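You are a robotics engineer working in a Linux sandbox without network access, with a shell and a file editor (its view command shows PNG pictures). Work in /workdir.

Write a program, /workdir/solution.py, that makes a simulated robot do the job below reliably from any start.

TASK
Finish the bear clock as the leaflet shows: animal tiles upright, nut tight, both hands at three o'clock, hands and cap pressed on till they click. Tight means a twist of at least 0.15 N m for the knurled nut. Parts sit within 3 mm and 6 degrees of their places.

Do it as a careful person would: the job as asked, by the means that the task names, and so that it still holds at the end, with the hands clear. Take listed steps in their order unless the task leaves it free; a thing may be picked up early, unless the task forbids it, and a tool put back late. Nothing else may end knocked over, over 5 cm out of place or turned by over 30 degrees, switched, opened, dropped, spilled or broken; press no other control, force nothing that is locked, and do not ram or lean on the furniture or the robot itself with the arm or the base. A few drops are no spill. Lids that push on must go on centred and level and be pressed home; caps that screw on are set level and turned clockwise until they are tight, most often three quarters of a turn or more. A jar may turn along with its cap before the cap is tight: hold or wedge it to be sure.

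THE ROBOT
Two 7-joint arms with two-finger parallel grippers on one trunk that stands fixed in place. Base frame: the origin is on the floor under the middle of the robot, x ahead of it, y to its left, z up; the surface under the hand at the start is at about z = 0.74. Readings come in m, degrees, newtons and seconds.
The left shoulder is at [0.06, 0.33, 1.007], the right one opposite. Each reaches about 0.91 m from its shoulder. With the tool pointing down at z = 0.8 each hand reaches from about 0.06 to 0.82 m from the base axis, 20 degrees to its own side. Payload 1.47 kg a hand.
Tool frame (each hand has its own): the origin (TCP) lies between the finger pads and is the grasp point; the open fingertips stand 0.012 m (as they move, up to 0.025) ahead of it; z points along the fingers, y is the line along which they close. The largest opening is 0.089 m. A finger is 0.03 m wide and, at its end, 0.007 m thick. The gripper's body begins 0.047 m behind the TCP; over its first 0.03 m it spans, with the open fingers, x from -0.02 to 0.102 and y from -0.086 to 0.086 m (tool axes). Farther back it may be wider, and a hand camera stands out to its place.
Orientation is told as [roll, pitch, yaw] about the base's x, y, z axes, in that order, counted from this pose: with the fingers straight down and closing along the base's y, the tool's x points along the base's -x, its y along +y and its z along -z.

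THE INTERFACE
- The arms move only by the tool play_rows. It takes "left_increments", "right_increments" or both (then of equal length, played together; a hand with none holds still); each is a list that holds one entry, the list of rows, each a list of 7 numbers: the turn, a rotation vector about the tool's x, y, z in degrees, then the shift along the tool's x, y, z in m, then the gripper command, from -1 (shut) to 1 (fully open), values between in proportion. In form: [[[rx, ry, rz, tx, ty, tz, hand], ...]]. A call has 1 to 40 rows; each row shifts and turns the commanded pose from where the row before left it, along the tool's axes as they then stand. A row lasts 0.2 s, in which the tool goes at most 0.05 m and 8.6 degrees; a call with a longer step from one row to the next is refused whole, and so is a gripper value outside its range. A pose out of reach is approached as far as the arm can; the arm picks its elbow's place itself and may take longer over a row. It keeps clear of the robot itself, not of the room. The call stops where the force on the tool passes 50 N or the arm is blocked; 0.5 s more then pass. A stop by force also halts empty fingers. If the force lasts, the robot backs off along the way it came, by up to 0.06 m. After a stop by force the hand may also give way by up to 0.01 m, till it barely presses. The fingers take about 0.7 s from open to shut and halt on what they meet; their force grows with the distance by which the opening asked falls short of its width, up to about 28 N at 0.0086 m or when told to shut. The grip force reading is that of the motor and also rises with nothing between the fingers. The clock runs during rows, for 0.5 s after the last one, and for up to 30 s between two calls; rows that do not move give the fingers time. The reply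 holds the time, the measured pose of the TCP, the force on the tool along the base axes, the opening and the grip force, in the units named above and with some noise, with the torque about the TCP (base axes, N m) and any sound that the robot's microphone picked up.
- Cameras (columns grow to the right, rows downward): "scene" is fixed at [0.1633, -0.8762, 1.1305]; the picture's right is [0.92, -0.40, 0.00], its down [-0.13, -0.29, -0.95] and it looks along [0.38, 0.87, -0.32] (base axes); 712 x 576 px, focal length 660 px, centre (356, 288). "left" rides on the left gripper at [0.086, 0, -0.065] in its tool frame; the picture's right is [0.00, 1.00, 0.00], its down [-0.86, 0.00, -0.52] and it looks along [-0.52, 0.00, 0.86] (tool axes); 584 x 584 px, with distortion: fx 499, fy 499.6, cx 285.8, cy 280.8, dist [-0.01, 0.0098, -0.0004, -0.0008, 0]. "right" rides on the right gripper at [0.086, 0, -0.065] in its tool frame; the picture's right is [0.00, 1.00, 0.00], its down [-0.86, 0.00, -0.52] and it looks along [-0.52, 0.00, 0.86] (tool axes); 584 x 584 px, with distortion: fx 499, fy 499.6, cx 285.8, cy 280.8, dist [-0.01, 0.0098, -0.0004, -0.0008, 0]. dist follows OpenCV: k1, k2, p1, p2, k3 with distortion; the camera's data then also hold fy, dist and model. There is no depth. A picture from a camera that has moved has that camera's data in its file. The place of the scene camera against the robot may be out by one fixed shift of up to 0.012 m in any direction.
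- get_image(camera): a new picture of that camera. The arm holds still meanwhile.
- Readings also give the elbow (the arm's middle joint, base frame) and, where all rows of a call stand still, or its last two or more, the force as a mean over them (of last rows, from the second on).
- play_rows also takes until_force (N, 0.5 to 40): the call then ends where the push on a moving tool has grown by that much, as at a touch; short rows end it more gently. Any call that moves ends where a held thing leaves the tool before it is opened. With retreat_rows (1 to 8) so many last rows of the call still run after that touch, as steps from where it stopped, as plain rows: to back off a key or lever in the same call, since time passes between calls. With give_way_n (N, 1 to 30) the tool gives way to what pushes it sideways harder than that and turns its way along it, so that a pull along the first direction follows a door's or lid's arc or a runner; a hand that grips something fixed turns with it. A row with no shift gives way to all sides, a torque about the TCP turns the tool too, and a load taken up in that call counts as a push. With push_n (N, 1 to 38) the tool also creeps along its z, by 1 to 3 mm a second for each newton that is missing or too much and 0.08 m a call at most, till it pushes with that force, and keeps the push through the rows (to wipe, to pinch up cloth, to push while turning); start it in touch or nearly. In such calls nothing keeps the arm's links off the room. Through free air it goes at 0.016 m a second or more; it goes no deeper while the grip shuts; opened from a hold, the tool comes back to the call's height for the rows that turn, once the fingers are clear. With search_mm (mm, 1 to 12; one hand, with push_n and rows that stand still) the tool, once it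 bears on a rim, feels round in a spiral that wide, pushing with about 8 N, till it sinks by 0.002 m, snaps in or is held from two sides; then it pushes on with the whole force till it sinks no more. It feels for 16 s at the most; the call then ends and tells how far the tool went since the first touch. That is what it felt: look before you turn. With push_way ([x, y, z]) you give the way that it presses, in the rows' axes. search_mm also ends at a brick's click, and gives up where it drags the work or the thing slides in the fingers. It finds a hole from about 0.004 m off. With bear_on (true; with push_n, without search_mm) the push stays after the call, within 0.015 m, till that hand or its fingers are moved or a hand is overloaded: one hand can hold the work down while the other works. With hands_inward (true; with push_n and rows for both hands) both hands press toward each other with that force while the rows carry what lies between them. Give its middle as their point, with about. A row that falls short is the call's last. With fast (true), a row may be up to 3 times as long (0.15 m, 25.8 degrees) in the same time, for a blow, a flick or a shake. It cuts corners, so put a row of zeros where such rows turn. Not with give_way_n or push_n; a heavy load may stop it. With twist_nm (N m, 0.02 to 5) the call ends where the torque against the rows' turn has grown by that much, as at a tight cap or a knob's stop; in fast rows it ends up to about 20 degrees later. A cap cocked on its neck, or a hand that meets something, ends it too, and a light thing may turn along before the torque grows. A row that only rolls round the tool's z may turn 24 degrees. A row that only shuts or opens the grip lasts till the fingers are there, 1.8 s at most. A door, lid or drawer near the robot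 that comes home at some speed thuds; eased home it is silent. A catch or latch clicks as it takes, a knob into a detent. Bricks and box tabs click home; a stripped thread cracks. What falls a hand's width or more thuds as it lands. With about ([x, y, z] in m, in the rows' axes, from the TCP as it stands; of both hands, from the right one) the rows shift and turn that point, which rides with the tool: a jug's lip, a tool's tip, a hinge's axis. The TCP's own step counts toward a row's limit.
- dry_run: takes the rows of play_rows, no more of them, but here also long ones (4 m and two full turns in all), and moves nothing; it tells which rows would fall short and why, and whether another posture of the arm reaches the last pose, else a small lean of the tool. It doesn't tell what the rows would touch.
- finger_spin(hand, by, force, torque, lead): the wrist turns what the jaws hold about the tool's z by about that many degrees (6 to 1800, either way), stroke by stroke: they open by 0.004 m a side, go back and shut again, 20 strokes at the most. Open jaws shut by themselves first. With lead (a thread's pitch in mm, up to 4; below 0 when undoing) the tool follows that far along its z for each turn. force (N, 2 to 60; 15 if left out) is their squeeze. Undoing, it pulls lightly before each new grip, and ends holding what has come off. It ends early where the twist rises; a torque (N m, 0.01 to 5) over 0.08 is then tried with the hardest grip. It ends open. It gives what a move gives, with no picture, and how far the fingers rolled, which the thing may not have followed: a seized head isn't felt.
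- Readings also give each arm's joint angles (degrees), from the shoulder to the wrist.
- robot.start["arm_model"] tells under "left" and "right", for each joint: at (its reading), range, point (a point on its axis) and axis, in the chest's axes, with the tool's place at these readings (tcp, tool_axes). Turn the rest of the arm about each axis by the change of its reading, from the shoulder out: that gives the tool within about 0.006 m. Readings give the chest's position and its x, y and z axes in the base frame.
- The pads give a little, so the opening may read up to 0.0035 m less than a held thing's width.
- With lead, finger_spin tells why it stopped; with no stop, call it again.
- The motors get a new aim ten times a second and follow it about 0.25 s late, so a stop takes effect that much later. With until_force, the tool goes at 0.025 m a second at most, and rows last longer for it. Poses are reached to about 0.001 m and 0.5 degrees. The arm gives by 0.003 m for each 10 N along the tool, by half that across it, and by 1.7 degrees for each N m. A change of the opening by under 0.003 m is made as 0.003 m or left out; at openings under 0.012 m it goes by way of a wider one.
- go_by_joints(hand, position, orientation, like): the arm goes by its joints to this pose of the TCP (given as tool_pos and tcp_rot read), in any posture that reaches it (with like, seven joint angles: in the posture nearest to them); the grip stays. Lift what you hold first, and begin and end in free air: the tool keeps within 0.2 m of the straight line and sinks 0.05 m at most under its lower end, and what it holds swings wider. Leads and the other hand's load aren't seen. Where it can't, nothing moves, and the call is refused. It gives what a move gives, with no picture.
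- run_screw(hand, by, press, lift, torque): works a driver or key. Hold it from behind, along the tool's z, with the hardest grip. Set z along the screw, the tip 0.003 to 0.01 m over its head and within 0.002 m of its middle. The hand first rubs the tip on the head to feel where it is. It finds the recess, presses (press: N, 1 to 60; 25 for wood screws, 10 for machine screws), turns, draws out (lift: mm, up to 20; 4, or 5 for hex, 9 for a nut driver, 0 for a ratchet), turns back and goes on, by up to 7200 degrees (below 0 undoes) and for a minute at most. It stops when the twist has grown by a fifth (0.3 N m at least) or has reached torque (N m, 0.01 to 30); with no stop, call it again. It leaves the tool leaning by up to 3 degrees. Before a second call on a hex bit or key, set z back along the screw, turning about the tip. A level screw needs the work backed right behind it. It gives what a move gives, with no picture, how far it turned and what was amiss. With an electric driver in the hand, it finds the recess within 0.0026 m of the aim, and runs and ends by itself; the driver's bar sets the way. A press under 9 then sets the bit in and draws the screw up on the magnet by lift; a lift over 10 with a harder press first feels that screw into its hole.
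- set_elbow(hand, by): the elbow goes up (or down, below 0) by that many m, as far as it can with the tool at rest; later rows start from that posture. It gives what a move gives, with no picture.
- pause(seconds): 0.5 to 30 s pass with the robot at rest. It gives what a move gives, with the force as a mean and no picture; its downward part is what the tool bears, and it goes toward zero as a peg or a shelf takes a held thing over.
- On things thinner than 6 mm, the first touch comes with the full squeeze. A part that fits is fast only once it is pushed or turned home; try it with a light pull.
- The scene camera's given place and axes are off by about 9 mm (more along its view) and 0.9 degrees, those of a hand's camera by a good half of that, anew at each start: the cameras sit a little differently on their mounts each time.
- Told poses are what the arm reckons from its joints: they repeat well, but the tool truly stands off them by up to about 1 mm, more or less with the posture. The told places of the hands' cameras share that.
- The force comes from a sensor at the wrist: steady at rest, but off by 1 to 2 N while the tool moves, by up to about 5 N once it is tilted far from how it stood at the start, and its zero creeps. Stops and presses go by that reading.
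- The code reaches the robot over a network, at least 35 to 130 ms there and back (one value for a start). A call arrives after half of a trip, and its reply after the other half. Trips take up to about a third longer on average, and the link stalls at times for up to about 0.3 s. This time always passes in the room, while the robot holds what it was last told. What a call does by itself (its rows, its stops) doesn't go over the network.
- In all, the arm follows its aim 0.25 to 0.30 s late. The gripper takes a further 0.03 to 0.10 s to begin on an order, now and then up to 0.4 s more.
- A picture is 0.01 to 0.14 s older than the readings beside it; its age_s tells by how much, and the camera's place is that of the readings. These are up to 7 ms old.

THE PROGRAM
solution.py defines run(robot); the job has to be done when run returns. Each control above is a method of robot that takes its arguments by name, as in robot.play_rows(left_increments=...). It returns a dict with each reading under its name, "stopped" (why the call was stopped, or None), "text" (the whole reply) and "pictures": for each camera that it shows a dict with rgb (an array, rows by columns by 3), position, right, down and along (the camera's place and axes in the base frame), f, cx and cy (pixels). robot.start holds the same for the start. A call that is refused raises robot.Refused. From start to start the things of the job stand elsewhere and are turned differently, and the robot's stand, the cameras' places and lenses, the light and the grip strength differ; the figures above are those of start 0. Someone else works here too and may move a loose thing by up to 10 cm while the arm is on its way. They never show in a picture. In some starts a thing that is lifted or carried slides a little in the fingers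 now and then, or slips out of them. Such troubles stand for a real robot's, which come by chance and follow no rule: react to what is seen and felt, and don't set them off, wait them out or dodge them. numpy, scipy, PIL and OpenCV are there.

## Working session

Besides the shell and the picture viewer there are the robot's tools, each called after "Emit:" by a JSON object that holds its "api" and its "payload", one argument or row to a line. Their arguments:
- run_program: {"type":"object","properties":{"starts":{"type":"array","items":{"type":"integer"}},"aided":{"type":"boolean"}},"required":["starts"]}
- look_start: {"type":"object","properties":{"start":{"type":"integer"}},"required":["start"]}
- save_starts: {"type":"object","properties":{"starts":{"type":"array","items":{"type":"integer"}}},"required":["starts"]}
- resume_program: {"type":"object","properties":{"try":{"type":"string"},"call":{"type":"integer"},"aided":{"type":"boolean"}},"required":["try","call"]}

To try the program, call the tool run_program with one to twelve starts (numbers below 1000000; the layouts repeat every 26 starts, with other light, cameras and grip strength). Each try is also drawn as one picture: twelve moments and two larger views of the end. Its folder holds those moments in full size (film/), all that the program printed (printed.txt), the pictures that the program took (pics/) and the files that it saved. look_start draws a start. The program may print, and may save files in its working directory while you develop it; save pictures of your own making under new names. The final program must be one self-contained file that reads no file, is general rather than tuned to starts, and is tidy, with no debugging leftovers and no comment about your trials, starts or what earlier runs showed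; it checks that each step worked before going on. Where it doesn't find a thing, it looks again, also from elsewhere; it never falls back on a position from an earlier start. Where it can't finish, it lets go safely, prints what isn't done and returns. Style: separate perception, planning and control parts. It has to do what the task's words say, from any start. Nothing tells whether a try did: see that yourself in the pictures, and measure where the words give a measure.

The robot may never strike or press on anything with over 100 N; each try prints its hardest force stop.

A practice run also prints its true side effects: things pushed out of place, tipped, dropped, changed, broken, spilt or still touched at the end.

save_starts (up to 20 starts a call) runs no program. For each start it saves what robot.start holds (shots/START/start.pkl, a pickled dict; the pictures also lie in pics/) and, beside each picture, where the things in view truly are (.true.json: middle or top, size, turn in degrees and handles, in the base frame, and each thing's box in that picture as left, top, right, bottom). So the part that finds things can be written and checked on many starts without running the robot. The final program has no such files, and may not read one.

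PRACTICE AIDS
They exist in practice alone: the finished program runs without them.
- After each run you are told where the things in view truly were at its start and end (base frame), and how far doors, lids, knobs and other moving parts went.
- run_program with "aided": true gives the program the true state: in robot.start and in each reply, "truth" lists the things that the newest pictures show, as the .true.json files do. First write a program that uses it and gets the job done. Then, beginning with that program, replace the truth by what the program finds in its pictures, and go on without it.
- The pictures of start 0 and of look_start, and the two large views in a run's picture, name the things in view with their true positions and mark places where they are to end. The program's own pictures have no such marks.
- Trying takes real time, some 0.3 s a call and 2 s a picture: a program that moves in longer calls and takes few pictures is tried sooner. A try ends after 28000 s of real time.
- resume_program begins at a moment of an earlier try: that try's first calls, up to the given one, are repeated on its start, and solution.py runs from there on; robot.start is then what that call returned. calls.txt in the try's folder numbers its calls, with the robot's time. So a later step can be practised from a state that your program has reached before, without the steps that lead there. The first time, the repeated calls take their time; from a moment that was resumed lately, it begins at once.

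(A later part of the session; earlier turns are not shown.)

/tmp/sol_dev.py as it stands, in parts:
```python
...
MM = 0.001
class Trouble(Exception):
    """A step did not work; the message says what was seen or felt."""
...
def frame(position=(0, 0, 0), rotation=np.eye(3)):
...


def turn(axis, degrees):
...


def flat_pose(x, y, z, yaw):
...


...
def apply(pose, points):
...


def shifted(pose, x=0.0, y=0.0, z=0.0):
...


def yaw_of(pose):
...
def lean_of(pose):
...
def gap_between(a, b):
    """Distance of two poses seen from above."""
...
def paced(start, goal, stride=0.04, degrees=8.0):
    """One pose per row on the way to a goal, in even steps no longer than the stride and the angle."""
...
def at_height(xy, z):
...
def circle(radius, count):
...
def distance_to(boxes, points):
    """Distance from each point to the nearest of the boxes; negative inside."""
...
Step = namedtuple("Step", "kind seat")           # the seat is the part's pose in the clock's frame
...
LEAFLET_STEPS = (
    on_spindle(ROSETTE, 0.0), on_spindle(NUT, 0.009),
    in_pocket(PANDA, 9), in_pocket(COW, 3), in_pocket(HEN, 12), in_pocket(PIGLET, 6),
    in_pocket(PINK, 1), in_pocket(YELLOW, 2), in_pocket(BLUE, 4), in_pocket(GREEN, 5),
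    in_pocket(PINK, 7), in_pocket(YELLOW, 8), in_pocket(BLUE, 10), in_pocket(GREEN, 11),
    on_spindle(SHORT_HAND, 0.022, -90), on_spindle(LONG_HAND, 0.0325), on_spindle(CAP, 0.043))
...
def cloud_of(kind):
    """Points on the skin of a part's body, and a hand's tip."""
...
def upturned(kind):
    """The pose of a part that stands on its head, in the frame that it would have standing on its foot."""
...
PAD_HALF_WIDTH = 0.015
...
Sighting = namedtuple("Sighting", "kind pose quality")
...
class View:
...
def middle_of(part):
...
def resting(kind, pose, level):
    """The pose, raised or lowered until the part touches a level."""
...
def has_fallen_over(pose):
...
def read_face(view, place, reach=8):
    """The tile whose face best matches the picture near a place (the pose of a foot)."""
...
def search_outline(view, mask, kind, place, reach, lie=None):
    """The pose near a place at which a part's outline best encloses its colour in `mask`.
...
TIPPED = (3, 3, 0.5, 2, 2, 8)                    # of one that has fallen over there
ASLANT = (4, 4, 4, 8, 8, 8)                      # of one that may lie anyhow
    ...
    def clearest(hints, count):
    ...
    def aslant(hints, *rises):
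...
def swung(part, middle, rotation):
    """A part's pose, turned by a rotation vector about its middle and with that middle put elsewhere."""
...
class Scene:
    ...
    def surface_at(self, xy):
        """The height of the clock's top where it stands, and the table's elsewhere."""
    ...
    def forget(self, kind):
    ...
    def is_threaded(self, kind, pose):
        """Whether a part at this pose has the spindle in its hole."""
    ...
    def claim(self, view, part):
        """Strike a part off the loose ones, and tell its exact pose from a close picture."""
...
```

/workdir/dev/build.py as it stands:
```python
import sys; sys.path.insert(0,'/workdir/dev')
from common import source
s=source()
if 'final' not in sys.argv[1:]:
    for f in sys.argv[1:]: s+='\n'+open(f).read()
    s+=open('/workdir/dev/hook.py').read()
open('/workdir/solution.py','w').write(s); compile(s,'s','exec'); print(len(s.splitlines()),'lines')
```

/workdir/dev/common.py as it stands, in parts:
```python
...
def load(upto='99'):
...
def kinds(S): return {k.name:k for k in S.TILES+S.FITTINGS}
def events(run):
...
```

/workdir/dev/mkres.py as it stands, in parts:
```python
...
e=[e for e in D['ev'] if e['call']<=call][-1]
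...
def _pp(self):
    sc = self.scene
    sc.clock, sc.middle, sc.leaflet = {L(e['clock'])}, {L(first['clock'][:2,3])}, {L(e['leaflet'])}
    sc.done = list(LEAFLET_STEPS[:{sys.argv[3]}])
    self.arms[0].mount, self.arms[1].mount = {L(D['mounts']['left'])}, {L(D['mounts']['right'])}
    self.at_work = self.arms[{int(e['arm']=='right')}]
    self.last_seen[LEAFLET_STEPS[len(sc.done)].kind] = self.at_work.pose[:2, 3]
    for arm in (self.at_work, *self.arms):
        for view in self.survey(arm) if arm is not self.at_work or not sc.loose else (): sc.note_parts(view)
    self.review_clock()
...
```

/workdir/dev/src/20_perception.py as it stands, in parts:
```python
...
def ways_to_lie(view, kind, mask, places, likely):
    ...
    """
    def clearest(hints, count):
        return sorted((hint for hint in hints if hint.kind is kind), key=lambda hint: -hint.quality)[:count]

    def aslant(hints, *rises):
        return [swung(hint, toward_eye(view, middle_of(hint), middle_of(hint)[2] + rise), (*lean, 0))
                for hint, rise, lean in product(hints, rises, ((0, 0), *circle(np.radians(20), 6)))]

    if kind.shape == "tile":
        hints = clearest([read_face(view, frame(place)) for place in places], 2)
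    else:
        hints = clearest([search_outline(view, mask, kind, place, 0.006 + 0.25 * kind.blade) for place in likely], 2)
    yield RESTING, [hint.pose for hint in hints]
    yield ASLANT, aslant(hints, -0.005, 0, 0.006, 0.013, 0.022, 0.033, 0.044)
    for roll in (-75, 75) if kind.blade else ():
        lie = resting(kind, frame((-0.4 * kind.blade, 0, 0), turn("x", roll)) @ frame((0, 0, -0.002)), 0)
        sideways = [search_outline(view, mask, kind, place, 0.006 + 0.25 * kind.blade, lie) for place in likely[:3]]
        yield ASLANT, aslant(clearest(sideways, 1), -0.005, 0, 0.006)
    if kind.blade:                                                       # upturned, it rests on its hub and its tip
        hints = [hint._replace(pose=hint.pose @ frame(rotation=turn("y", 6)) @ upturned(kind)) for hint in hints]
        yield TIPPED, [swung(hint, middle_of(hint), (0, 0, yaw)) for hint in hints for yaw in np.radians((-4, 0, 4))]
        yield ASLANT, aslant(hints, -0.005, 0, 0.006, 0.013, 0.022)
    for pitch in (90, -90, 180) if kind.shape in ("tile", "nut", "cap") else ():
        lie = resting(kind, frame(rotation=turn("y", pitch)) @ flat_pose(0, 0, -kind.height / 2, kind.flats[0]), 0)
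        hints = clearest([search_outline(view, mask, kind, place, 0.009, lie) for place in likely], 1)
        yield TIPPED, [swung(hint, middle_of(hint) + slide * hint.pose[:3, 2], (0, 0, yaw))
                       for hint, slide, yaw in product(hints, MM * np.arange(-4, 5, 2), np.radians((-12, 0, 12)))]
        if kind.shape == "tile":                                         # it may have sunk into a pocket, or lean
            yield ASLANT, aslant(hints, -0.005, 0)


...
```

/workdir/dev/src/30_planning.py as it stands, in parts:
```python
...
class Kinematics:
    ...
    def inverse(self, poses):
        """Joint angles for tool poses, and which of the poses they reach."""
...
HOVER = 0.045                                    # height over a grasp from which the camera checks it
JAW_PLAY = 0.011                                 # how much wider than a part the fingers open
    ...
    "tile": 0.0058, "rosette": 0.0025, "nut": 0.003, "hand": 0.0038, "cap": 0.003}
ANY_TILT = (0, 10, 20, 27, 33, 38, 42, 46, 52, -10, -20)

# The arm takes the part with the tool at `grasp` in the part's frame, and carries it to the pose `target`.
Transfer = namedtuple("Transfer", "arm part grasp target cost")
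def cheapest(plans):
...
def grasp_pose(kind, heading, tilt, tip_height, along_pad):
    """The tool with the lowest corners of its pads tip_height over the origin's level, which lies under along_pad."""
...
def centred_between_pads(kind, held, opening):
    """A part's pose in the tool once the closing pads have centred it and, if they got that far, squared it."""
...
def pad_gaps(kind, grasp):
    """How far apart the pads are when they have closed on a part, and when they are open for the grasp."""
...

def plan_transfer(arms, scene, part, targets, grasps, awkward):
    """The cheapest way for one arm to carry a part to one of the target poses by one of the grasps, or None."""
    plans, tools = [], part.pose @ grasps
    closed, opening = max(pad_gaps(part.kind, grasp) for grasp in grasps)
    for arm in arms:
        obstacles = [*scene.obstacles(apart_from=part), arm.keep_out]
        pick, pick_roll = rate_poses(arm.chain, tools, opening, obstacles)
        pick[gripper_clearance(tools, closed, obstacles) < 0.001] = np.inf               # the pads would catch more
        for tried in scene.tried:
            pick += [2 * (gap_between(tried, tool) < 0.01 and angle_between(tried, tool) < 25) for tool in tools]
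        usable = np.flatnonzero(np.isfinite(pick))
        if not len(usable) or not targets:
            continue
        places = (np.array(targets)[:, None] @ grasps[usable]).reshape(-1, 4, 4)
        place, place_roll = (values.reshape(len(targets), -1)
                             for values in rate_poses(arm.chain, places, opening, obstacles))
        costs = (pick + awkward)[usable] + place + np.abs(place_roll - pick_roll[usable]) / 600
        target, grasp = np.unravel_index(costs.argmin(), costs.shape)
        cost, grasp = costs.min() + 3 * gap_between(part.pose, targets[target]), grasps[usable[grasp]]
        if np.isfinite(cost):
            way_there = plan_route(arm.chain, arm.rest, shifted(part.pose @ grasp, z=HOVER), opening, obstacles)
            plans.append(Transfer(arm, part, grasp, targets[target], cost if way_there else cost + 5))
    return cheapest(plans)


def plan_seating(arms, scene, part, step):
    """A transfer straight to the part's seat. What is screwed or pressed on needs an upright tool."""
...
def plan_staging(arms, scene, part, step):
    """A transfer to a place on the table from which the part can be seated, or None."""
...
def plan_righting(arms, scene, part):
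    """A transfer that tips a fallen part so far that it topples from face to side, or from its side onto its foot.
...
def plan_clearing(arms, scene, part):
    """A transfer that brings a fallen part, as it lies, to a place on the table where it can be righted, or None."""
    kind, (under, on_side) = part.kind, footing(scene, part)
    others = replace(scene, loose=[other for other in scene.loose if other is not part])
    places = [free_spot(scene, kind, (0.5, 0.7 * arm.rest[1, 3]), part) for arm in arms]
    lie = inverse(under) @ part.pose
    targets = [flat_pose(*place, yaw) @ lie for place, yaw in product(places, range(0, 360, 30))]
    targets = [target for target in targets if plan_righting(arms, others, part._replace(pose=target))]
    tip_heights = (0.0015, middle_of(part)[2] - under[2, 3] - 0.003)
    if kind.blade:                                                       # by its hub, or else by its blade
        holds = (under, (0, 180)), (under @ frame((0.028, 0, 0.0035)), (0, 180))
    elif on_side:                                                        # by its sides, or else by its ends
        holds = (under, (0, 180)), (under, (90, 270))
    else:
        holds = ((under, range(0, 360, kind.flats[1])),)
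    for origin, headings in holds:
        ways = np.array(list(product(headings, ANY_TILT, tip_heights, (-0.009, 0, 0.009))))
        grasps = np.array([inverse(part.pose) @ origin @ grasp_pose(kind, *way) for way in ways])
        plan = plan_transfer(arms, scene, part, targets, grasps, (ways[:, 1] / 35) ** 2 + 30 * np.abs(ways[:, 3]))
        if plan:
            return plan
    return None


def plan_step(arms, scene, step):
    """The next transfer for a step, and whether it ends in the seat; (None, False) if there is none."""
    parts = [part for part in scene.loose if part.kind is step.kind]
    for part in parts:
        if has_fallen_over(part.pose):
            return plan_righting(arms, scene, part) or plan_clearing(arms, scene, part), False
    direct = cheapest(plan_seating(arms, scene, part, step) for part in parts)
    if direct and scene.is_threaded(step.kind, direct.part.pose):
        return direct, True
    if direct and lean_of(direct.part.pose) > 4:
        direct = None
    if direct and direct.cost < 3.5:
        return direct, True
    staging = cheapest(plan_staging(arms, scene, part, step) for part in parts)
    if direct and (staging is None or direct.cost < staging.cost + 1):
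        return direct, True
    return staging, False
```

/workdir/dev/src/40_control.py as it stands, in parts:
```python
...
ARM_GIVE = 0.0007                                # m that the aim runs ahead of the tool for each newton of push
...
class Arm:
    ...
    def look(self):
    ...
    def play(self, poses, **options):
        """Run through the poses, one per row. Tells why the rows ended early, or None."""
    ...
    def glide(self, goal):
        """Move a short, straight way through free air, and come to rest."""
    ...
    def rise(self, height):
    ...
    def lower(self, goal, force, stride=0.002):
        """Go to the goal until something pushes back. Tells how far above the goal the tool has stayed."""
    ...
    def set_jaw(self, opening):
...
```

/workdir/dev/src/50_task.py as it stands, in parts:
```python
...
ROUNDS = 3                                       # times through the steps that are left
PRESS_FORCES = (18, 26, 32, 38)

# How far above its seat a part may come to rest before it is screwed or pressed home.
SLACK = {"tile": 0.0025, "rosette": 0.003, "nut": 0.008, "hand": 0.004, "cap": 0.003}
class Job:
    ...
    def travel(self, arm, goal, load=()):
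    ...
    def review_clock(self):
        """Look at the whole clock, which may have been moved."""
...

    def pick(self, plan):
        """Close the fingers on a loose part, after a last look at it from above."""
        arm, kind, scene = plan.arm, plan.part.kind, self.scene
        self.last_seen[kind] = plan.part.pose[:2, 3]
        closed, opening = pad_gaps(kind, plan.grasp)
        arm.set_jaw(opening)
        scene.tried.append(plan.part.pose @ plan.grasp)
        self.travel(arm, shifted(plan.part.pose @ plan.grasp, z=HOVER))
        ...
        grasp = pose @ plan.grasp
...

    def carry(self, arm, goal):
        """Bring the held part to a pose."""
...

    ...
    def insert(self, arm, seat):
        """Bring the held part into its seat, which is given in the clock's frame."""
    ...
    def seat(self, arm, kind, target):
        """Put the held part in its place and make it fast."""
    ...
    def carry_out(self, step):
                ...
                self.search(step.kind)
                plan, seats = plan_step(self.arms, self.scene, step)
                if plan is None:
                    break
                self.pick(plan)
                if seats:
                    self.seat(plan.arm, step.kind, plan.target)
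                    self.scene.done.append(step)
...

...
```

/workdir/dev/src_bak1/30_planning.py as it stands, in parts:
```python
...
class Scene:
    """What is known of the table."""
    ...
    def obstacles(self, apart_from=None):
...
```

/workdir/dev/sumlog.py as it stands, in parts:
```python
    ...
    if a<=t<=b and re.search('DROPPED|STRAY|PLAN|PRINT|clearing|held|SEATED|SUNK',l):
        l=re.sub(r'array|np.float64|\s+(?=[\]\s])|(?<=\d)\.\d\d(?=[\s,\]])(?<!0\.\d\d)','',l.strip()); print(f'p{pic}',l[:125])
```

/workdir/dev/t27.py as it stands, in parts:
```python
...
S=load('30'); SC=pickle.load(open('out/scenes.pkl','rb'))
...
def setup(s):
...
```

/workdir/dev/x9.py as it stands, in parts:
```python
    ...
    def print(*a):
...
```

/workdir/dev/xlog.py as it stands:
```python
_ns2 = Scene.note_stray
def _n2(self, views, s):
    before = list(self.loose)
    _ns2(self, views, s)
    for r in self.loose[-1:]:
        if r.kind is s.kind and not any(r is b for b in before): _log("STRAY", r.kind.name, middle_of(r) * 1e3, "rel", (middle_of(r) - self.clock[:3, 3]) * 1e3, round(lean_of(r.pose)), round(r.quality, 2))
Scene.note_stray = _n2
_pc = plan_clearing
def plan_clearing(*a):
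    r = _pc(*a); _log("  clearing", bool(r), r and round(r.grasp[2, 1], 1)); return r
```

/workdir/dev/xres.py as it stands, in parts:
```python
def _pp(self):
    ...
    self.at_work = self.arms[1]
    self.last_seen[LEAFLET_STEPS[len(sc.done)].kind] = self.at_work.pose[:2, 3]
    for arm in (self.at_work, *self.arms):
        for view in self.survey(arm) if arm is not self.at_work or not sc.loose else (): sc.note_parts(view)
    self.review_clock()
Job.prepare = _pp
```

View /workdir/out/a.png

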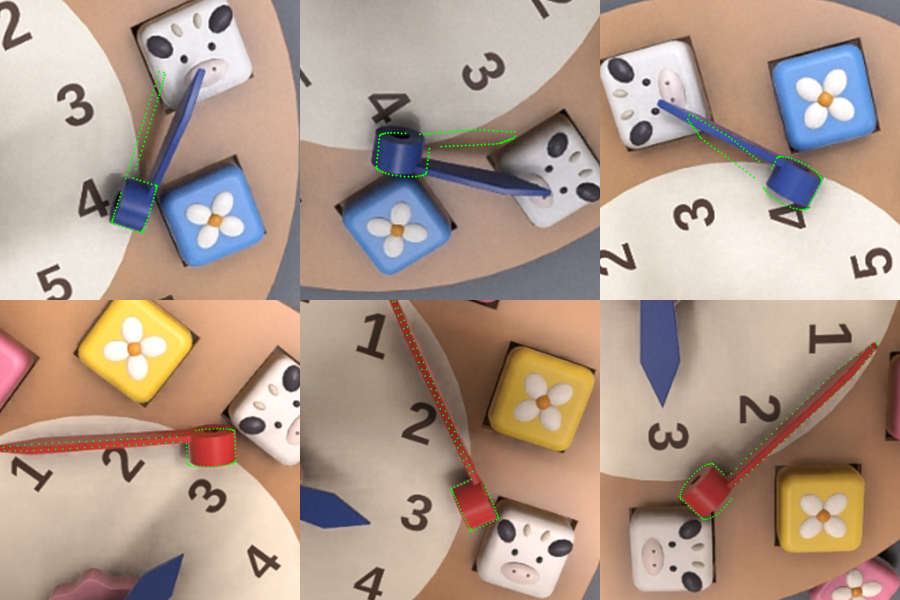

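```bash
cd /workdir && cat > /tmp/e.py <<'EOF'
import sys; sys.path.insert(0,'dev'); from ed import sub
sub('P','''    for roll in (-75, 75) if kind.blade else ():
        lie = resting(kind, frame((-0.4 * kind.blade, 0, 0), turn("x", roll)) @ frame((0, 0, -0.002)), 0)
        sideways = [search_outline(view, mask, kind, place, 0.006 + 0.25 * kind.blade, lie) for place in likely[:3]]
        yield ASLANT, aslant(clearest(sideways, 1), -0.005, 0, 0.006)
''','''    for roll, pitch in product((-90, 90), (2, -14)) if kind.blade else ():       # on its side, its tip on a tile or not
        lie = frame((-0.4 * kind.blade, 0, kind.width / 2), turn("xy", (roll, pitch)))
        sideways = [search_outline(view, mask, kind, place, 0.006 + 0.25 * kind.blade, lie) for place in likely[:3]]
        yield TIPPED, [hint.pose @ flat_pose(slide, 0, 0, 0) for hint in clearest(sideways, 2) for slide in (-0.002, 0, 0.002)]
''')
EOF
python /tmp/e.py; OMP_NUM_THREADS=1 python dev/t68.py | sed 's/np.float64//g'
```

```text
068_start4 76 [(0.26, 0), (0.35, 18), (0.58, 91), (0.54, 91), (0.44, 92), (0.32, 174), (0.38, 156)] 4s
068_start4 77 [(0.32, 0), (0.45, 16), (0.3, 90), (0.35, 91), (0.38, 91), (0.31, 90), (0.35, 174), (0.49, 156)] 5s
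068_start4 78 [(0.4, 0), (0.46, 10), (0.97, 91), (0.97, 90), (0.4, 174), (0.43, 167)] 5s
068_start4 79 [(0.31, 0), (0.38, 14), (0.47, 90), (0.56, 90), (0.47, 90), (0.27, 174), (0.34, 174)] 5s
[((0.22), 0), ((0.15), 33), ((0.7), 90), ((0.62), 91), ((0.33), 93), ((0.21), 174), ((0.21), 145), ((0.3), 0), ((0.24), 26), ((0.23), 89), ((0.25), 87), ((0.25), 88), ((0.29), 92), ((0.25), 173), ((0.22), 152), ((0.33), 0), ((0.25), 17), ((0.74), 91), ((0.94), 90), ((0.37), 174), ((0.29), 178)] 16s
[647.24  40.54 777.67] [[ 0.73  0.18  0.66]
 [-0.64 -0.17  0.75]
 [ 0.25 -0.97 -0.01]]
068_start23 102 [(0.47, 0), (0.56, 20), (0.69, 91), (0.39, 90), (0.62, 89), (0.5, 174), (0.54, 171)] 8s
068_start23 103 [(0.44, 0), (0.5, 22), (0.72, 94), (0.78, 95), (0.52, 85), (0.49, 174), (0.51, 167)] 8s
068_start23 104 [(0.39, 0), (0.46, 17), (0.8, 84), (0.65, 89), (0.61, 83), (0.38, 175), (0.43, 160)] 9s
068_start23 105 [(0.37, 0), (0.46, 29), (0.83, 93), (0.86, 92), (0.53, 90), (0.58, 90), (0.36, 175), (0.44, 167)] 8s
068_start23 106 [(0.37, 33), (0.75, 94), (0.7, 95), (0.56, 86), (0.51, 85), (0.38, 163)] 9s
[((0.31), 0), ((0.29), 11), ((0.66), 81), ((0.64), 91), ((0.54), 85), ((0.35), 176), ((0.37), 127), ((0.29), 0), ((0.17), 41), ((0.69), 93), ((0.65), 91), ((0.55), 90), ((0.49), 90), ((0.29), 177), ((0.27), 165), ((0.19), 40), ((0.54), 81), ((0.49), 96), ((0.44), 99), ((0.35), 84), ((0.16), 169)] 27s
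[ 694.98 -123.5   777.99] [[ 0.72  0.04 -0.69]
 [ 0.69 -0.03  0.72]
 [ 0.01 -1.   -0.06]]
```

View /workdir/out/a.png

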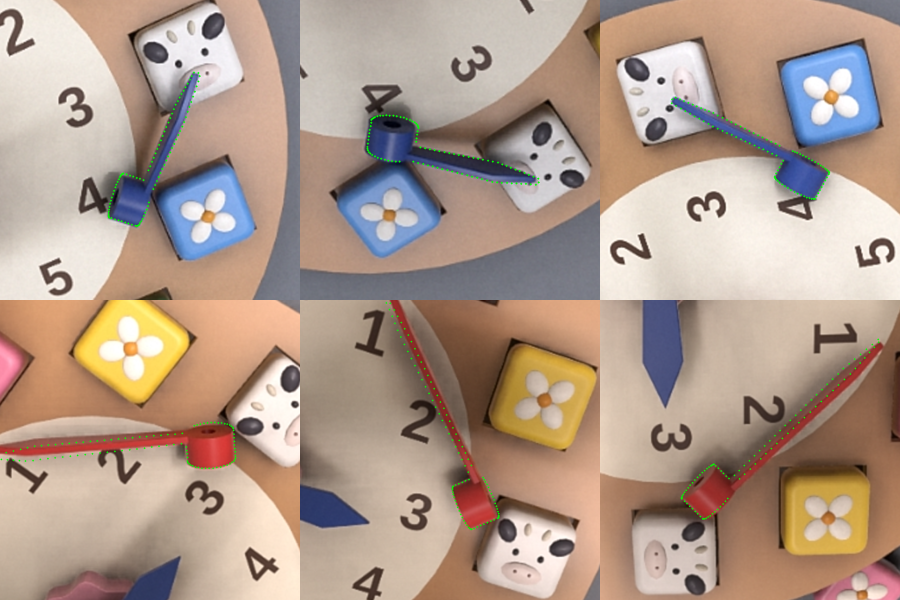

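```bash
cd /workdir && cat > /tmp/e.py <<'EOF'
import sys; sys.path.insert(0,'dev'); from ed import sub
sub('P','''    for roll, pitch in product((-90, 90), (2, -14)) if kind.blade else ():       # on its side, its tip on a tile or not
        lie = frame((-0.4 * kind.blade, 0, kind.width / 2), turn("xy", (roll, pitch)))
        sideways = [search_outline(view, mask, kind, place, 0.006 + 0.25 * kind.blade, lie) for place in likely[:3]]
        yield TIPPED, [hint.pose @ flat_pose(slide, 0, 0, 0) for hint in clearest(sideways, 2) for slide in (-0.002, 0, 0.002)]
    if kind.blade:                                                       # upturned, it rests on its hub and its tip
        hints = [hint._replace(pose=hint.pose @ frame(rotation=turn("y", 6)) @ upturned(kind)) for hint in hints]
        yield TIPPED, [swung(hint, middle_of(hint), (0, 0, yaw)) for hint in hints for yaw in np.radians((-4, 0, 4))]
        yield ASLANT, aslant(hints, -0.005, 0, 0.006, 0.013, 0.022)
''','''    if kind.blade:                                                       # upturned, it rests on its hub and its tip
        hints = [hint._replace(pose=hint.pose @ frame(rotation=turn("y", 6)) @ upturned(kind)) for hint in hints]
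        yield TIPPED, [swung(hint, middle_of(hint), (0, 0, yaw)) for hint in hints for yaw in np.radians((-4, 0, 4))]
        yield ASLANT, aslant(hints, -0.005, 0, 0.006, 0.013, 0.022)
        for roll, pitch in product((-90, 90), (2, -14)):                 # on its side, its tip may rest on a tile
            lie = frame((-0.4 * kind.blade, 0, kind.width / 2), turn("xy", (roll, pitch)))
            hints = clearest([search_outline(view, mask, kind, place, reach, lie) for place in likely[:3]], 2)
            yield TIPPED, [hint.pose @ frame((slide, 0, 0)) for hint in hints for slide in (-0.002, 0, 0.002)]
''')
sub('P','''    if kind.shape == "tile":
        hints = clearest([read_face(view, frame(place)) for place in places], 2)
    else:
        hints = clearest([search_outline(view, mask, kind, place, 0.006 + 0.25 * kind.blade) for place in likely], 2)
''','''    reach = 0.006 + 0.25 * kind.blade
    if kind.shape == "tile":
        hints = clearest([read_face(view, frame(place)) for place in places], 2)
    else:
        hints = clearest([search_outline(view, mask, kind, place, reach) for place in likely], 2)
''')
sub('L','''def plan_transfer(arms, scene, part, targets, grasps, awkward):
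    """The cheapest way for one arm to carry a part to one of the target poses by one of the grasps, or None."""
    plans, tools = [], part.pose @ grasps
    closed, opening = max(pad_gaps(part.kind, grasp) for grasp in grasps)
''','''def plan_transfer(arms, scene, part, targets, grasps, awkward, shut=False):
    """The cheapest way for one arm to bring a part to one of the target poses by one of the grasps, or None."""
    plans, tools = [], part.pose @ grasps
    closed, opening = (0.0, 0.0) if shut else max(pad_gaps(part.kind, grasp) for grasp in grasps)
''')
sub('L','''    tip_heights = (0.0015, middle_of(part)[2] - under[2, 3] - 0.003)
''','''    middle = apply(lie, (0, 0, kind.height / 2))[2]
''')
sub('L','''        ways = np.array(list(product(headings, ANY_TILT, tip_heights, (-0.009, 0, 0.009))))
''','''        ways = np.array(list(product(headings, ANY_TILT, (0.0015, middle - 0.003), (-0.009, 0, 0.009))))
        slope = np.sin(np.radians(ways[:, 1]))
        ways = ways[ways[:, 2] + PAD_HALF_WIDTH * np.abs(slope) + ways[:, 3] * slope < 1.3 * middle]   # a deep hold
''')
s=open('dev/src/30_planning.py').read()
i=s.index('def plan_step(')
s=s[:i]+'''def plan_dragging(arms, scene, part):
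    """A transfer in which an edge of the shut fingertips draws a part by its top toward more room, or None.

    A hand on its side is drawn across its blade, so that it topples.
    """
    kind, middle = part.kind, middle_of(part)
    skin = apply(part.pose, cloud_of(kind))
    skin = skin[np.linalg.norm(skin - middle, axis=1) < kind.width]
    top = np.array([*skin[skin[:, 2] > skin[:, 2].max() - 0.002, :2].mean(0), skin[:, 2].max()])
    level, ways = scene.surface_at(middle[:2]), at_height(circle(DRAG_LENGTH, 16), 0)
    around = [box for box in scene.obstacles(part) if apply(box.pose, box.high)[2] > level + MM]
    gains = distance_to(around, middle + ways) + distance_to(around, middle + ways / 3)
    gains += np.abs(ways @ part.pose[:3, 2]) * bool(kind.blade) - (scene.surface_at((middle + ways)[:, :2]) != level)
    stances = np.array(list(product(range(0, 360, 30), (10, 20, 33, 46, -10, -20), (-0.005, 0, 0.005))))
    awkward = np.abs(np.sin(np.radians(stances[:, 0]))) + (stances[:, 1] / 35) ** 2 + 100 * np.abs(stances[:, 2])
    for way in ways[np.argsort(-gains)[:4]]:
        origin = inverse(part.pose) @ flat_pose(*top, np.degrees(np.arctan2(way[1], way[0])))
        grasps = [origin @ grasp_pose(kind, heading, tilt, 0, -PAD_HALF_WIDTH * np.sign(tilt)) @ frame((0, aside, 0))
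                  for heading, tilt, aside in stances]
        plan = plan_transfer(arms, scene, part, [shifted(part.pose, *way)], np.array(grasps), awkward, shut=True)
        if plan:
            return plan
    return None


def plan_upright(arms, scene, parts, step):
    """For parts that stand on their feet: the transfer to the seat, or to a better place on the table first."""
    direct = cheapest(plan_seating(arms, scene, part, step) for part in parts)
    if direct and scene.is_threaded(step.kind, direct.part.pose):
        return direct, "seat"
    if direct and lean_of(direct.part.pose) > 4:
        direct = None
    if direct and direct.cost < 3.5:
        return direct, "seat"
    staging = cheapest(plan_staging(arms, scene, part, step) for part in parts)
    if direct and (staging is None or direct.cost < staging.cost + 1):
        return direct, "seat"
    return staging, "lay"


def plan_step(arms, scene, step):
    """The next transfer for a step, or None, and whether it is to "seat" the part, "lay" it down or "drag" it."""
    parts = [part for part in scene.loose if part.kind is step.kind]
    fallen = [part for part in parts if has_fallen_over(part.pose)]
    if fallen:
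        plan, action = plan_righting(arms, scene, fallen[0]) or plan_clearing(arms, scene, fallen[0]), "lay"
    else:
        plan, action = plan_upright(arms, scene, parts, step)
    if plan is None or sum(gap_between(tried, plan.part.pose) < 0.035 for tried in scene.tried) >= 3:
        dragging = cheapest(plan_dragging(arms, scene, part) for part in ([plan.part] if plan else fallen or parts))
        if dragging:
            return dragging, "drag"
    return plan, action


'''
open('dev/src/30_planning.py','w').write(s)
sub('L','''ANY_TILT = (''','''DRAG_LENGTH = 0.025
ANY_TILT = (''')
sub('L','''# The arm takes the part with the tool at `grasp` in the part's frame, and carries it to the pose `target`.''','''# The arm takes the part with the tool at `grasp` in the part's frame, and brings it to the pose `target`.''')
s=open('dev/src/50_task.py').read()
i,j=s.index('    def pick(self'),s.index('    def carry(self')
s=s[:i]+'''    def approach(self, plan, opening):
        """Bring the fingers close over a loose part, after a last look at it from above. Returns its pose."""
        arm, planned = plan.arm, plan.part.pose @ plan.grasp
        self.last_seen[plan.part.kind] = plan.part.pose[:2, 3]
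        self.scene.tried.append(planned)
        arm.set_jaw(opening)
        self.travel(arm, shifted(planned, z=HOVER))
        pose = self.scene.claim(arm.look(), plan.part)
        arm.glide(shifted(pose @ plan.grasp, z=0.018))
        return pose

    def pick(self, plan):
        """Close the fingers on a loose part."""
        arm, kind = plan.arm, plan.part.kind
        closed, opening = pad_gaps(kind, plan.grasp)
        pose = self.approach(plan, opening)
        if arm.lower(pose @ plan.grasp, 5, stride=0.005) > 0.002:
            raise Trouble("the fingers did not get down to it")
        arm.set_jaw(0)
        if not closed - 0.0035 < arm.opening < opening - JAW_PLAY + 0.002:
            raise Trouble(f"the fingers closed to {arm.opening / MM:.0f} mm")
        self.scene.tried.pop()
        arm.load = Sighting(kind, centred_between_pads(kind, inverse(arm.pose) @ pose, arm.opening), 1.0)

    def drag(self, plan):
        """Draw a part that cannot be grasped away with the fingertips, which bear lightly on it."""
        arm = plan.arm
        arm.lower(shifted(self.approach(plan, 0.0) @ plan.grasp, z=-0.003), 3)
        pressed = shifted(arm.aim, z=-ARM_GIVE * DRAG_FORCE)
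        way = paced(pressed, shifted(pressed, *(plan.target - plan.part.pose)[:3, 3]), 0.004)
        arm.play([pressed, *way], until_force=3 * DRAG_FORCE)
        arm.rise(HOVER)
        self.scene.tried.clear()

'''+s[j:]
open('dev/src/50_task.py','w').write(s)
sub('T','''                plan, seats = plan_step(self.arms, self.scene, step)
                if plan is None:
                    break
                self.pick(plan)
                if seats:
''','''                plan, action = plan_step(self.arms, self.scene, step)
                if plan is None:
                    break
                if action == "drag":
                    self.drag(plan)
                    continue
                self.pick(plan)
                if action == "seat":
''')
sub('T','''PRESS_FORCES = (18, 26, 32, 38)
''','''PRESS_FORCES = (18, 26, 32, 38)
DRAG_FORCE = 4
''')
EOF
tail -c 200 dev/src/30_planning.py | cat -A | tail -4; python /tmp/e.py; cat > dev/t69.py <<'EOF'
from t27 import *
K=kinds(S)
def scene_of(run,pic):
    D=events('runs/'+run); e=D['ev'][pic]; arms,_=setup(int(run.split('start')[1])%26)
    return D,arms,S.Scene(e['clock'],D['ev'][16]['clock'][:2,3],e['leaflet'],[],[S.Step(K[n],s) for n,s in e['done']])
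def last_fit(D,i,name): return [f[2] for f in D['ev'][i]['fits'] if f[0]=='part' and f[1]==name][-1]
for run,pic,name in (('068_start4',78,'short hand'),('068_start23',105,'long hand'),('068_start11',124,'short hand'),('068_start19',169,'cap'),('068_start8',89,'green flower tile'),('068_start23',69,'pink flower tile')):
    D,arms,sc=scene_of(run,pic)
    pose=pickle.load(open(f'out/side_{run}.pkl','rb')) if pic in(78,105) else S.flat_pose(.7545,-.176,.74,145) if pic==69 else last_fit(D,pic,name)
    part=S.Sighting(K[name],pose,.9); sc.loose=[part]; st=[s for s in S.LEAFLET_STEPS if s.kind is part.kind][0]
    for fn in (lambda:S.plan_step(arms,sc,st),lambda:(S.plan_dragging(arms,sc,part),'D')):
        t=time.time(); p,a=fn(); T=p and pose@p.grasp
        print(run,name,np.round((S.middle_of(part)-sc.clock[:3,3])*1e3),a,p and (p.arm.name,round(float(p.cost),1),'way',np.round((p.target-pose)[:2,3]*1e3),'tool z',T[:3,2],'head',round(S.yaw_of(T))),f'{time.time()-t:.1f}s')
        if a=='drag': break
EOF
OMP_NUM_THREADS=1 python dev/t69.py
```

```text
        return direct, True$
    return staging, False$
$
$
068_start4 short hand [-36. -68.   8.] drag ('right', 0.2, 'way', array([18., 18.]), 'tool z', array([ 0.12,  0.12, -0.98]), 'head', 45) 4.1s
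068_start23 long hand [ 12. -81.   8.] drag ('right', 0.2, 'way', array([-18.,  18.]), 'tool z', array([ 0.12, -0.12, -0.98]), 'head', -45) 3.9s
068_start11 short hand [ 15. -83.   6.] drag ('left', 0.2, 'way', array([ 0., 25.]), 'tool z', array([ 0.  ,  0.17, -0.98]), 'head', -90) 4.4s
068_start19 cap [  67. -121.  -23.] lay None 3.8s
068_start19 cap [  67. -121.  -23.] D None 0.6s
068_start8 green flower tile [162. -31. -11.] drag ('left', 3.8, 'way', array([-10., -23.]), 'tool z', array([ 0.71,  0.09, -0.69]), 'head', 8) 9.5s
068_start23 pink flower tile [  72. -134.  -23.] drag ('right', 0.7, 'way', array([  0., -25.]), 'tool z', array([ 0.09, -0.15, -0.98]), 'head', 120) 1.3s
```

```bash
cd /workdir && cat > /tmp/e.py <<'EOF'
import sys; sys.path.insert(0,'dev'); from ed import sub
sub('L','''    stances = np.array(list(product(range(0, 360, 30), (10, 20, 33, 46, -10, -20), (-0.005, 0, 0.005))))
    awkward = np.abs(np.sin(np.radians(stances[:, 0]))) + (stances[:, 1] / 35) ** 2 + 100 * np.abs(stances[:, 2])
    for way in ways[np.argsort(-gains)[:4]]:
        origin = inverse(part.pose) @ flat_pose(*top, np.degrees(np.arctan2(way[1], way[0])))
        grasps = [origin @ grasp_pose(kind, heading, tilt, 0, -PAD_HALF_WIDTH * np.sign(tilt)) @ frame((0, aside, 0))
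                  for heading, tilt, aside in stances]
        plan = plan_transfer(arms, scene, part, [shifted(part.pose, *way)], np.array(grasps), awkward, shut=True)
''','''    touches, awkward = [], []
    for heading, tilt, offset in product(range(0, 360, 30), (10, 20, 33, 46, -10, -20), ((0, 0), *circle(0.004, 3))):
        touches.append(shifted(grasp_pose(kind, heading, tilt, 0, -PAD_HALF_WIDTH * np.sign(tilt)), *offset))
        awkward.append(abs(np.sin(np.radians(heading))) + (tilt / 35) ** 2 + any(offset))
    for way in ways[np.argsort(-gains)[:4]]:
        grasps = inverse(part.pose) @ flat_pose(*top, np.degrees(np.arctan2(way[1], way[0]))) @ np.array(touches)
        plan = plan_transfer(arms, scene, part, [shifted(part.pose, *way)], grasps, np.array(awkward), shut=True)
''')
EOF
python /tmp/e.py; OMP_NUM_THREADS=1 python dev/t69.py | cut -c1-150; python - <<'EOF'
s=open('/workdir/dev/mkres.py').read()
s=s.replace("sc.done = list(LEAFLET_STEPS[:{sys.argv[3]}])","sc.done = [s for s in LEAFLET_STEPS if any(s.kind.name == n and np.allclose(s.seat[:3, 3], p) for n, p in {[(n,m[:3,3].tolist()) for n,m in e['done']]})]")
s=s.replace("self.last_seen[LEAFLET_STEPS[len(sc.done)].kind] = self.at_work.pose[:2, 3]","self.last_seen[{sys.argv[3]}] = self.at_work.pose[:2, 3]")
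s=s.replace("    self.review_clock()\n","    sc.forget({sys.argv[3]}); self.review_clock()\n")
open('/workdir/dev/mkres.py','w').write(s)
EOF
for s in 4:short 23:long 11:short 19:cap; do grep -A5 "DROPPED ${s#*:}" runs/068_start${s%:*}/log.txt | tail -1 | cut -c1-70; done; python dev/mkres.py 068_start4 $(grep -A5 "DROPPED short" runs/068_start4/log.txt | tail -1 | grep -o '#[0-9]*' | tr -d '#') SHORT_HAND && python dev/build.py dev/xlog.py dev/xres.py
```

```text
068_start4 short hand [-36. -68.   8.] drag ('right', 0.2, 'way', array([18., 18.]), 'tool z', array([ 0.12,  0.12, -0.98]), 'head', 45) 4.1s
068_start23 long hand [ 12. -81.   8.] drag ('right', 0.2, 'way', array([-18.,  18.]), 'tool z', array([ 0.12, -0.12, -0.98]), 'head', -45) 4.0s
068_start11 short hand [ 15. -83.   6.] drag ('left', 0.2, 'way', array([ 0., 25.]), 'tool z', array([ 0.  ,  0.17, -0.98]), 'head', -90) 4.4s
068_start19 cap [  67. -121.  -23.] drag ('right', 1.5, 'way', array([ 10., -23.]), 'tool z', array([ 0.07, -0.16, -0.98]), 'head', -68) 3.4s
068_start8 green flower tile [162. -31. -11.] drag ('left', 3.8, 'way', array([-10., -23.]), 'tool z', array([ 0.71,  0.09, -0.69]), 'head', 8) 9.6s
068_start23 pink flower tile [  72. -134.  -23.] drag ('right', 0.7, 'way', array([  0., -25.]), 'tool z', array([ 0.09, -0.15, -0.98]), 'head', 120) 
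 604.2 #301 l play_r 3  [656.   64.4 905.6] F [-0.7, -0.1, 0.1] Mz 0.0
 798.2 #386 r play_r 3  [681.7 -41.3 917.7] F [-0.6, 0.3, 0.2] Mz -0.0
1011.0 #492 r play_r 3  [583.6  18.  913.8] F [0.6, 0.0, -0.1] Mz 0.01
1357.5 #649 r play_r 3  [ 723.3 -194.   876.8] F [-0.5, 0.4, 0.9] Mz 0
14 left
2294 lines
```

```bash
cd /workdir; ls; ls runs | tail -15; wc -l dev/src/*; md5sum solution.py dev/final_6.py; cat dev/xres.py
```

```text
dev
out
pics
runs
shots
solution.py
start0
067_start2062
067_start2063
067_start2064
067_start2065
067_start2066
067_start2067
067_start2068
068_start1
068_start11
068_start13
068_start16
068_start19
068_start23
068_start4
068_start8
   159 dev/src/00_head.py
   315 dev/src/10_models.py
   744 dev/src/20_perception.py
   431 dev/src/30_planning.py
   138 dev/src/40_control.py
   374 dev/src/50_task.py
  2161 total
a2adf9bba00b1dcd20cede0f94c69f87  solution.py
65bce095a97a8dc5ae51328197b43301  dev/final_6.py

def _pp(self):
    sc = self.scene
    sc.clock, sc.middle, sc.leaflet = np.array([[0.999942966528092, -0.010680060439855938, 0.0, 0.6836201228965788], [0.010680060439855938, 0.999942966528092, 0.0, 0.10800808926830319], [0.0, 0.0, 0.9999999999999999, 0.7699416461092541], [0.0, 0.0, 0.0, 1.0]]), np.array([0.6833424222559751, 0.10832425411837333]), np.array([[0.999998204202619, -0.0018951494762224205, 0.0, 0.8833311401051731], [0.0018951494762224194, 0.999998204202619, 0.0, 0.11044857354677802], [0.0, 0.0, 1.0, 0.7399416461092541], [0.0, 0.0, 0.0, 1.0]])
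    sc.done = [s for s in LEAFLET_STEPS if any(s.kind.name == n and np.allclose(s.seat[:3, 3], p) for n, p in [('rosette', [0.0, 0.0, 0.0]), ('knurled nut', [0.0, 0.0, 0.009]), ('panda tile', [-1.928818708657081e-17, 0.105, -0.005]), ('cow tile', [6.429395695523604e-18, -0.105, -0.005]), ('hen tile', [0.105, 2.5717582782094416e-17, -0.005]), ('piglet tile', [-0.105, -1.2858791391047208e-17, -0.005]), ('pink flower tile', [0.09093266739736607, -0.05249999999999999, -0.005]), ('yellow flower tile', [0.05250000000000001, -0.09093266739736605, -0.005]), ('blue flower tile', [-0.05249999999999998, -0.09093266739736607, -0.005]), ('green flower tile', [-0.09093266739736607, -0.05249999999999999, -0.005]), ('pink flower tile', [-0.09093266739736605, 0.05250000000000001, -0.005]), ('yellow flower tile', [-0.05250000000000005, 0.09093266739736602, -0.005]), ('blue flower tile', [0.05250000000000001, 0.09093266739736605, -0.005]), ('green flower tile', [0.09093266739736602, 0.05250000000000005, -0.005])])]
    self.arms[0].mount, self.arms[1].mount = np.array([[0.9999543677428679, 0.002839999271674804, 0.009121229966288934, 0.00034435630369618076], [-0.002802670600769519, 0.999987656442146, -0.004102682152931785, 0.0014112213576285932], [-0.009132768992185387, 0.004076931135215477, 0.9999499843307434, -0.00044392095574113895], [0.0, 0.0, 0.0, 1.0]]), np.array([[0.9999661608010078, 0.008160248480547075, -0.001042879489184283, 0.0005243489745297814], [-0.008159382779660487, 0.9999663658228082, 0.0008316825000323884, 0.0012962313767812383], [0.0010496311486479408, -0.00082314510361746, 0.9999991103528995, 0.0031386559516444427], [0.0, 0.0, 0.0, 1.0]])
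    self.at_work = self.arms[0]
    self.last_seen[SHORT_HAND] = self.at_work.pose[:2, 3]
    for arm in (self.at_work, *self.arms):
        for view in self.survey(arm) if arm is not self.at_work or not sc.loose else (): sc.note_parts(view)
    sc.forget(SHORT_HAND); self.review_clock()
Job.prepare = _pp
```

Emit:
{"api": "resume_program", "payload": {
  "try": "068_start4",
  "call": 301
}}

```text
start 4: the program ran to its end; ended at 954 s after 173 calls; force stops 0; side effects: none; picture: runs/069_start4/film.png
truly, at the start (base frame, m): cow hour tile middle [0.494, 0.197, 0.747], turned 29.0 degrees; flower tile middle [0.468, 0.006, 0.747], turned 80.0 degrees; flower tile middle [0.564, 0.308, 0.747], turned -80.0 degrees; hen hour tile middle [0.463, -0.097, 0.747], turned 112.0 degrees; flower tile middle [0.63, 0.29, 0.747], turned 69.0 degrees; piglet hour tile middle [0.646, -0.084, 0.747], turned -80.0 degrees; flower tile middle [0.639, 0.387, 0.747], turned 86.0 degrees; flower tile middle [0.575, -0.13, 0.747], turned -14.0 degrees; panda hour tile middle [0.756, 0.331, 0.747], turned -67.0 degrees; flower tile middle [0.841, -0.117, 0.747], turned -7.0 degrees; flower tile middle [0.838, 0.462, 0.747], turned 67.0 degrees; flower tile middle [0.717, -0.128, 0.747], turned -92.0 degrees; rosette middle [0.823, 0.304, 0.744], turned -73.0 degrees; knurled nut middle [0.77, 0.386, 0.746], turned -155.0 degrees; short clock hand middle [0.531, -0.175, 0.745], turned -9.0 degrees; long clock hand middle [0.745, -0.284, 0.745], turned -161.0 degrees
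truly, at the end (base frame, m): cow hour tile middle [0.683, 0.003, 0.772], turned -90.0 degrees; flower tile middle [0.631, 0.017, 0.772], turned 90.0 degrees; flower tile middle [0.592, 0.16, 0.772], turned -90.0 degrees; hen hour tile middle [0.788, 0.108, 0.772], turned -90.0 degrees; flower tile middle [0.631, 0.198, 0.772], turned 90.0 degrees; piglet hour tile middle [0.577, 0.108, 0.772], turned -90.0 degrees; flower tile middle [0.774, 0.16, 0.772], turned 90.0 degrees; flower tile middle [0.735, 0.017, 0.772], turned -1.0 degrees; panda hour tile middle [0.683, 0.213, 0.772], turned -90.0 degrees; flower tile middle [0.774, 0.056, 0.772], turned 0.0 degrees; flower tile middle [0.735, 0.199, 0.772], turned 0.0 degrees; flower tile middle [0.592, 0.056, 0.772], turned -90.0 degrees; rosette middle [0.683, 0.108, 0.774], turned -135.0 degrees; knurled nut middle [0.683, 0.108, 0.785], turned 152.0 degrees; short clock hand middle [0.683, 0.087, 0.797], turned -89.0 degrees; long clock hand middle [0.716, 0.108, 0.808], turned -90.0 degrees
954 The clock is finished.
sim time 953.6 calls 173
```

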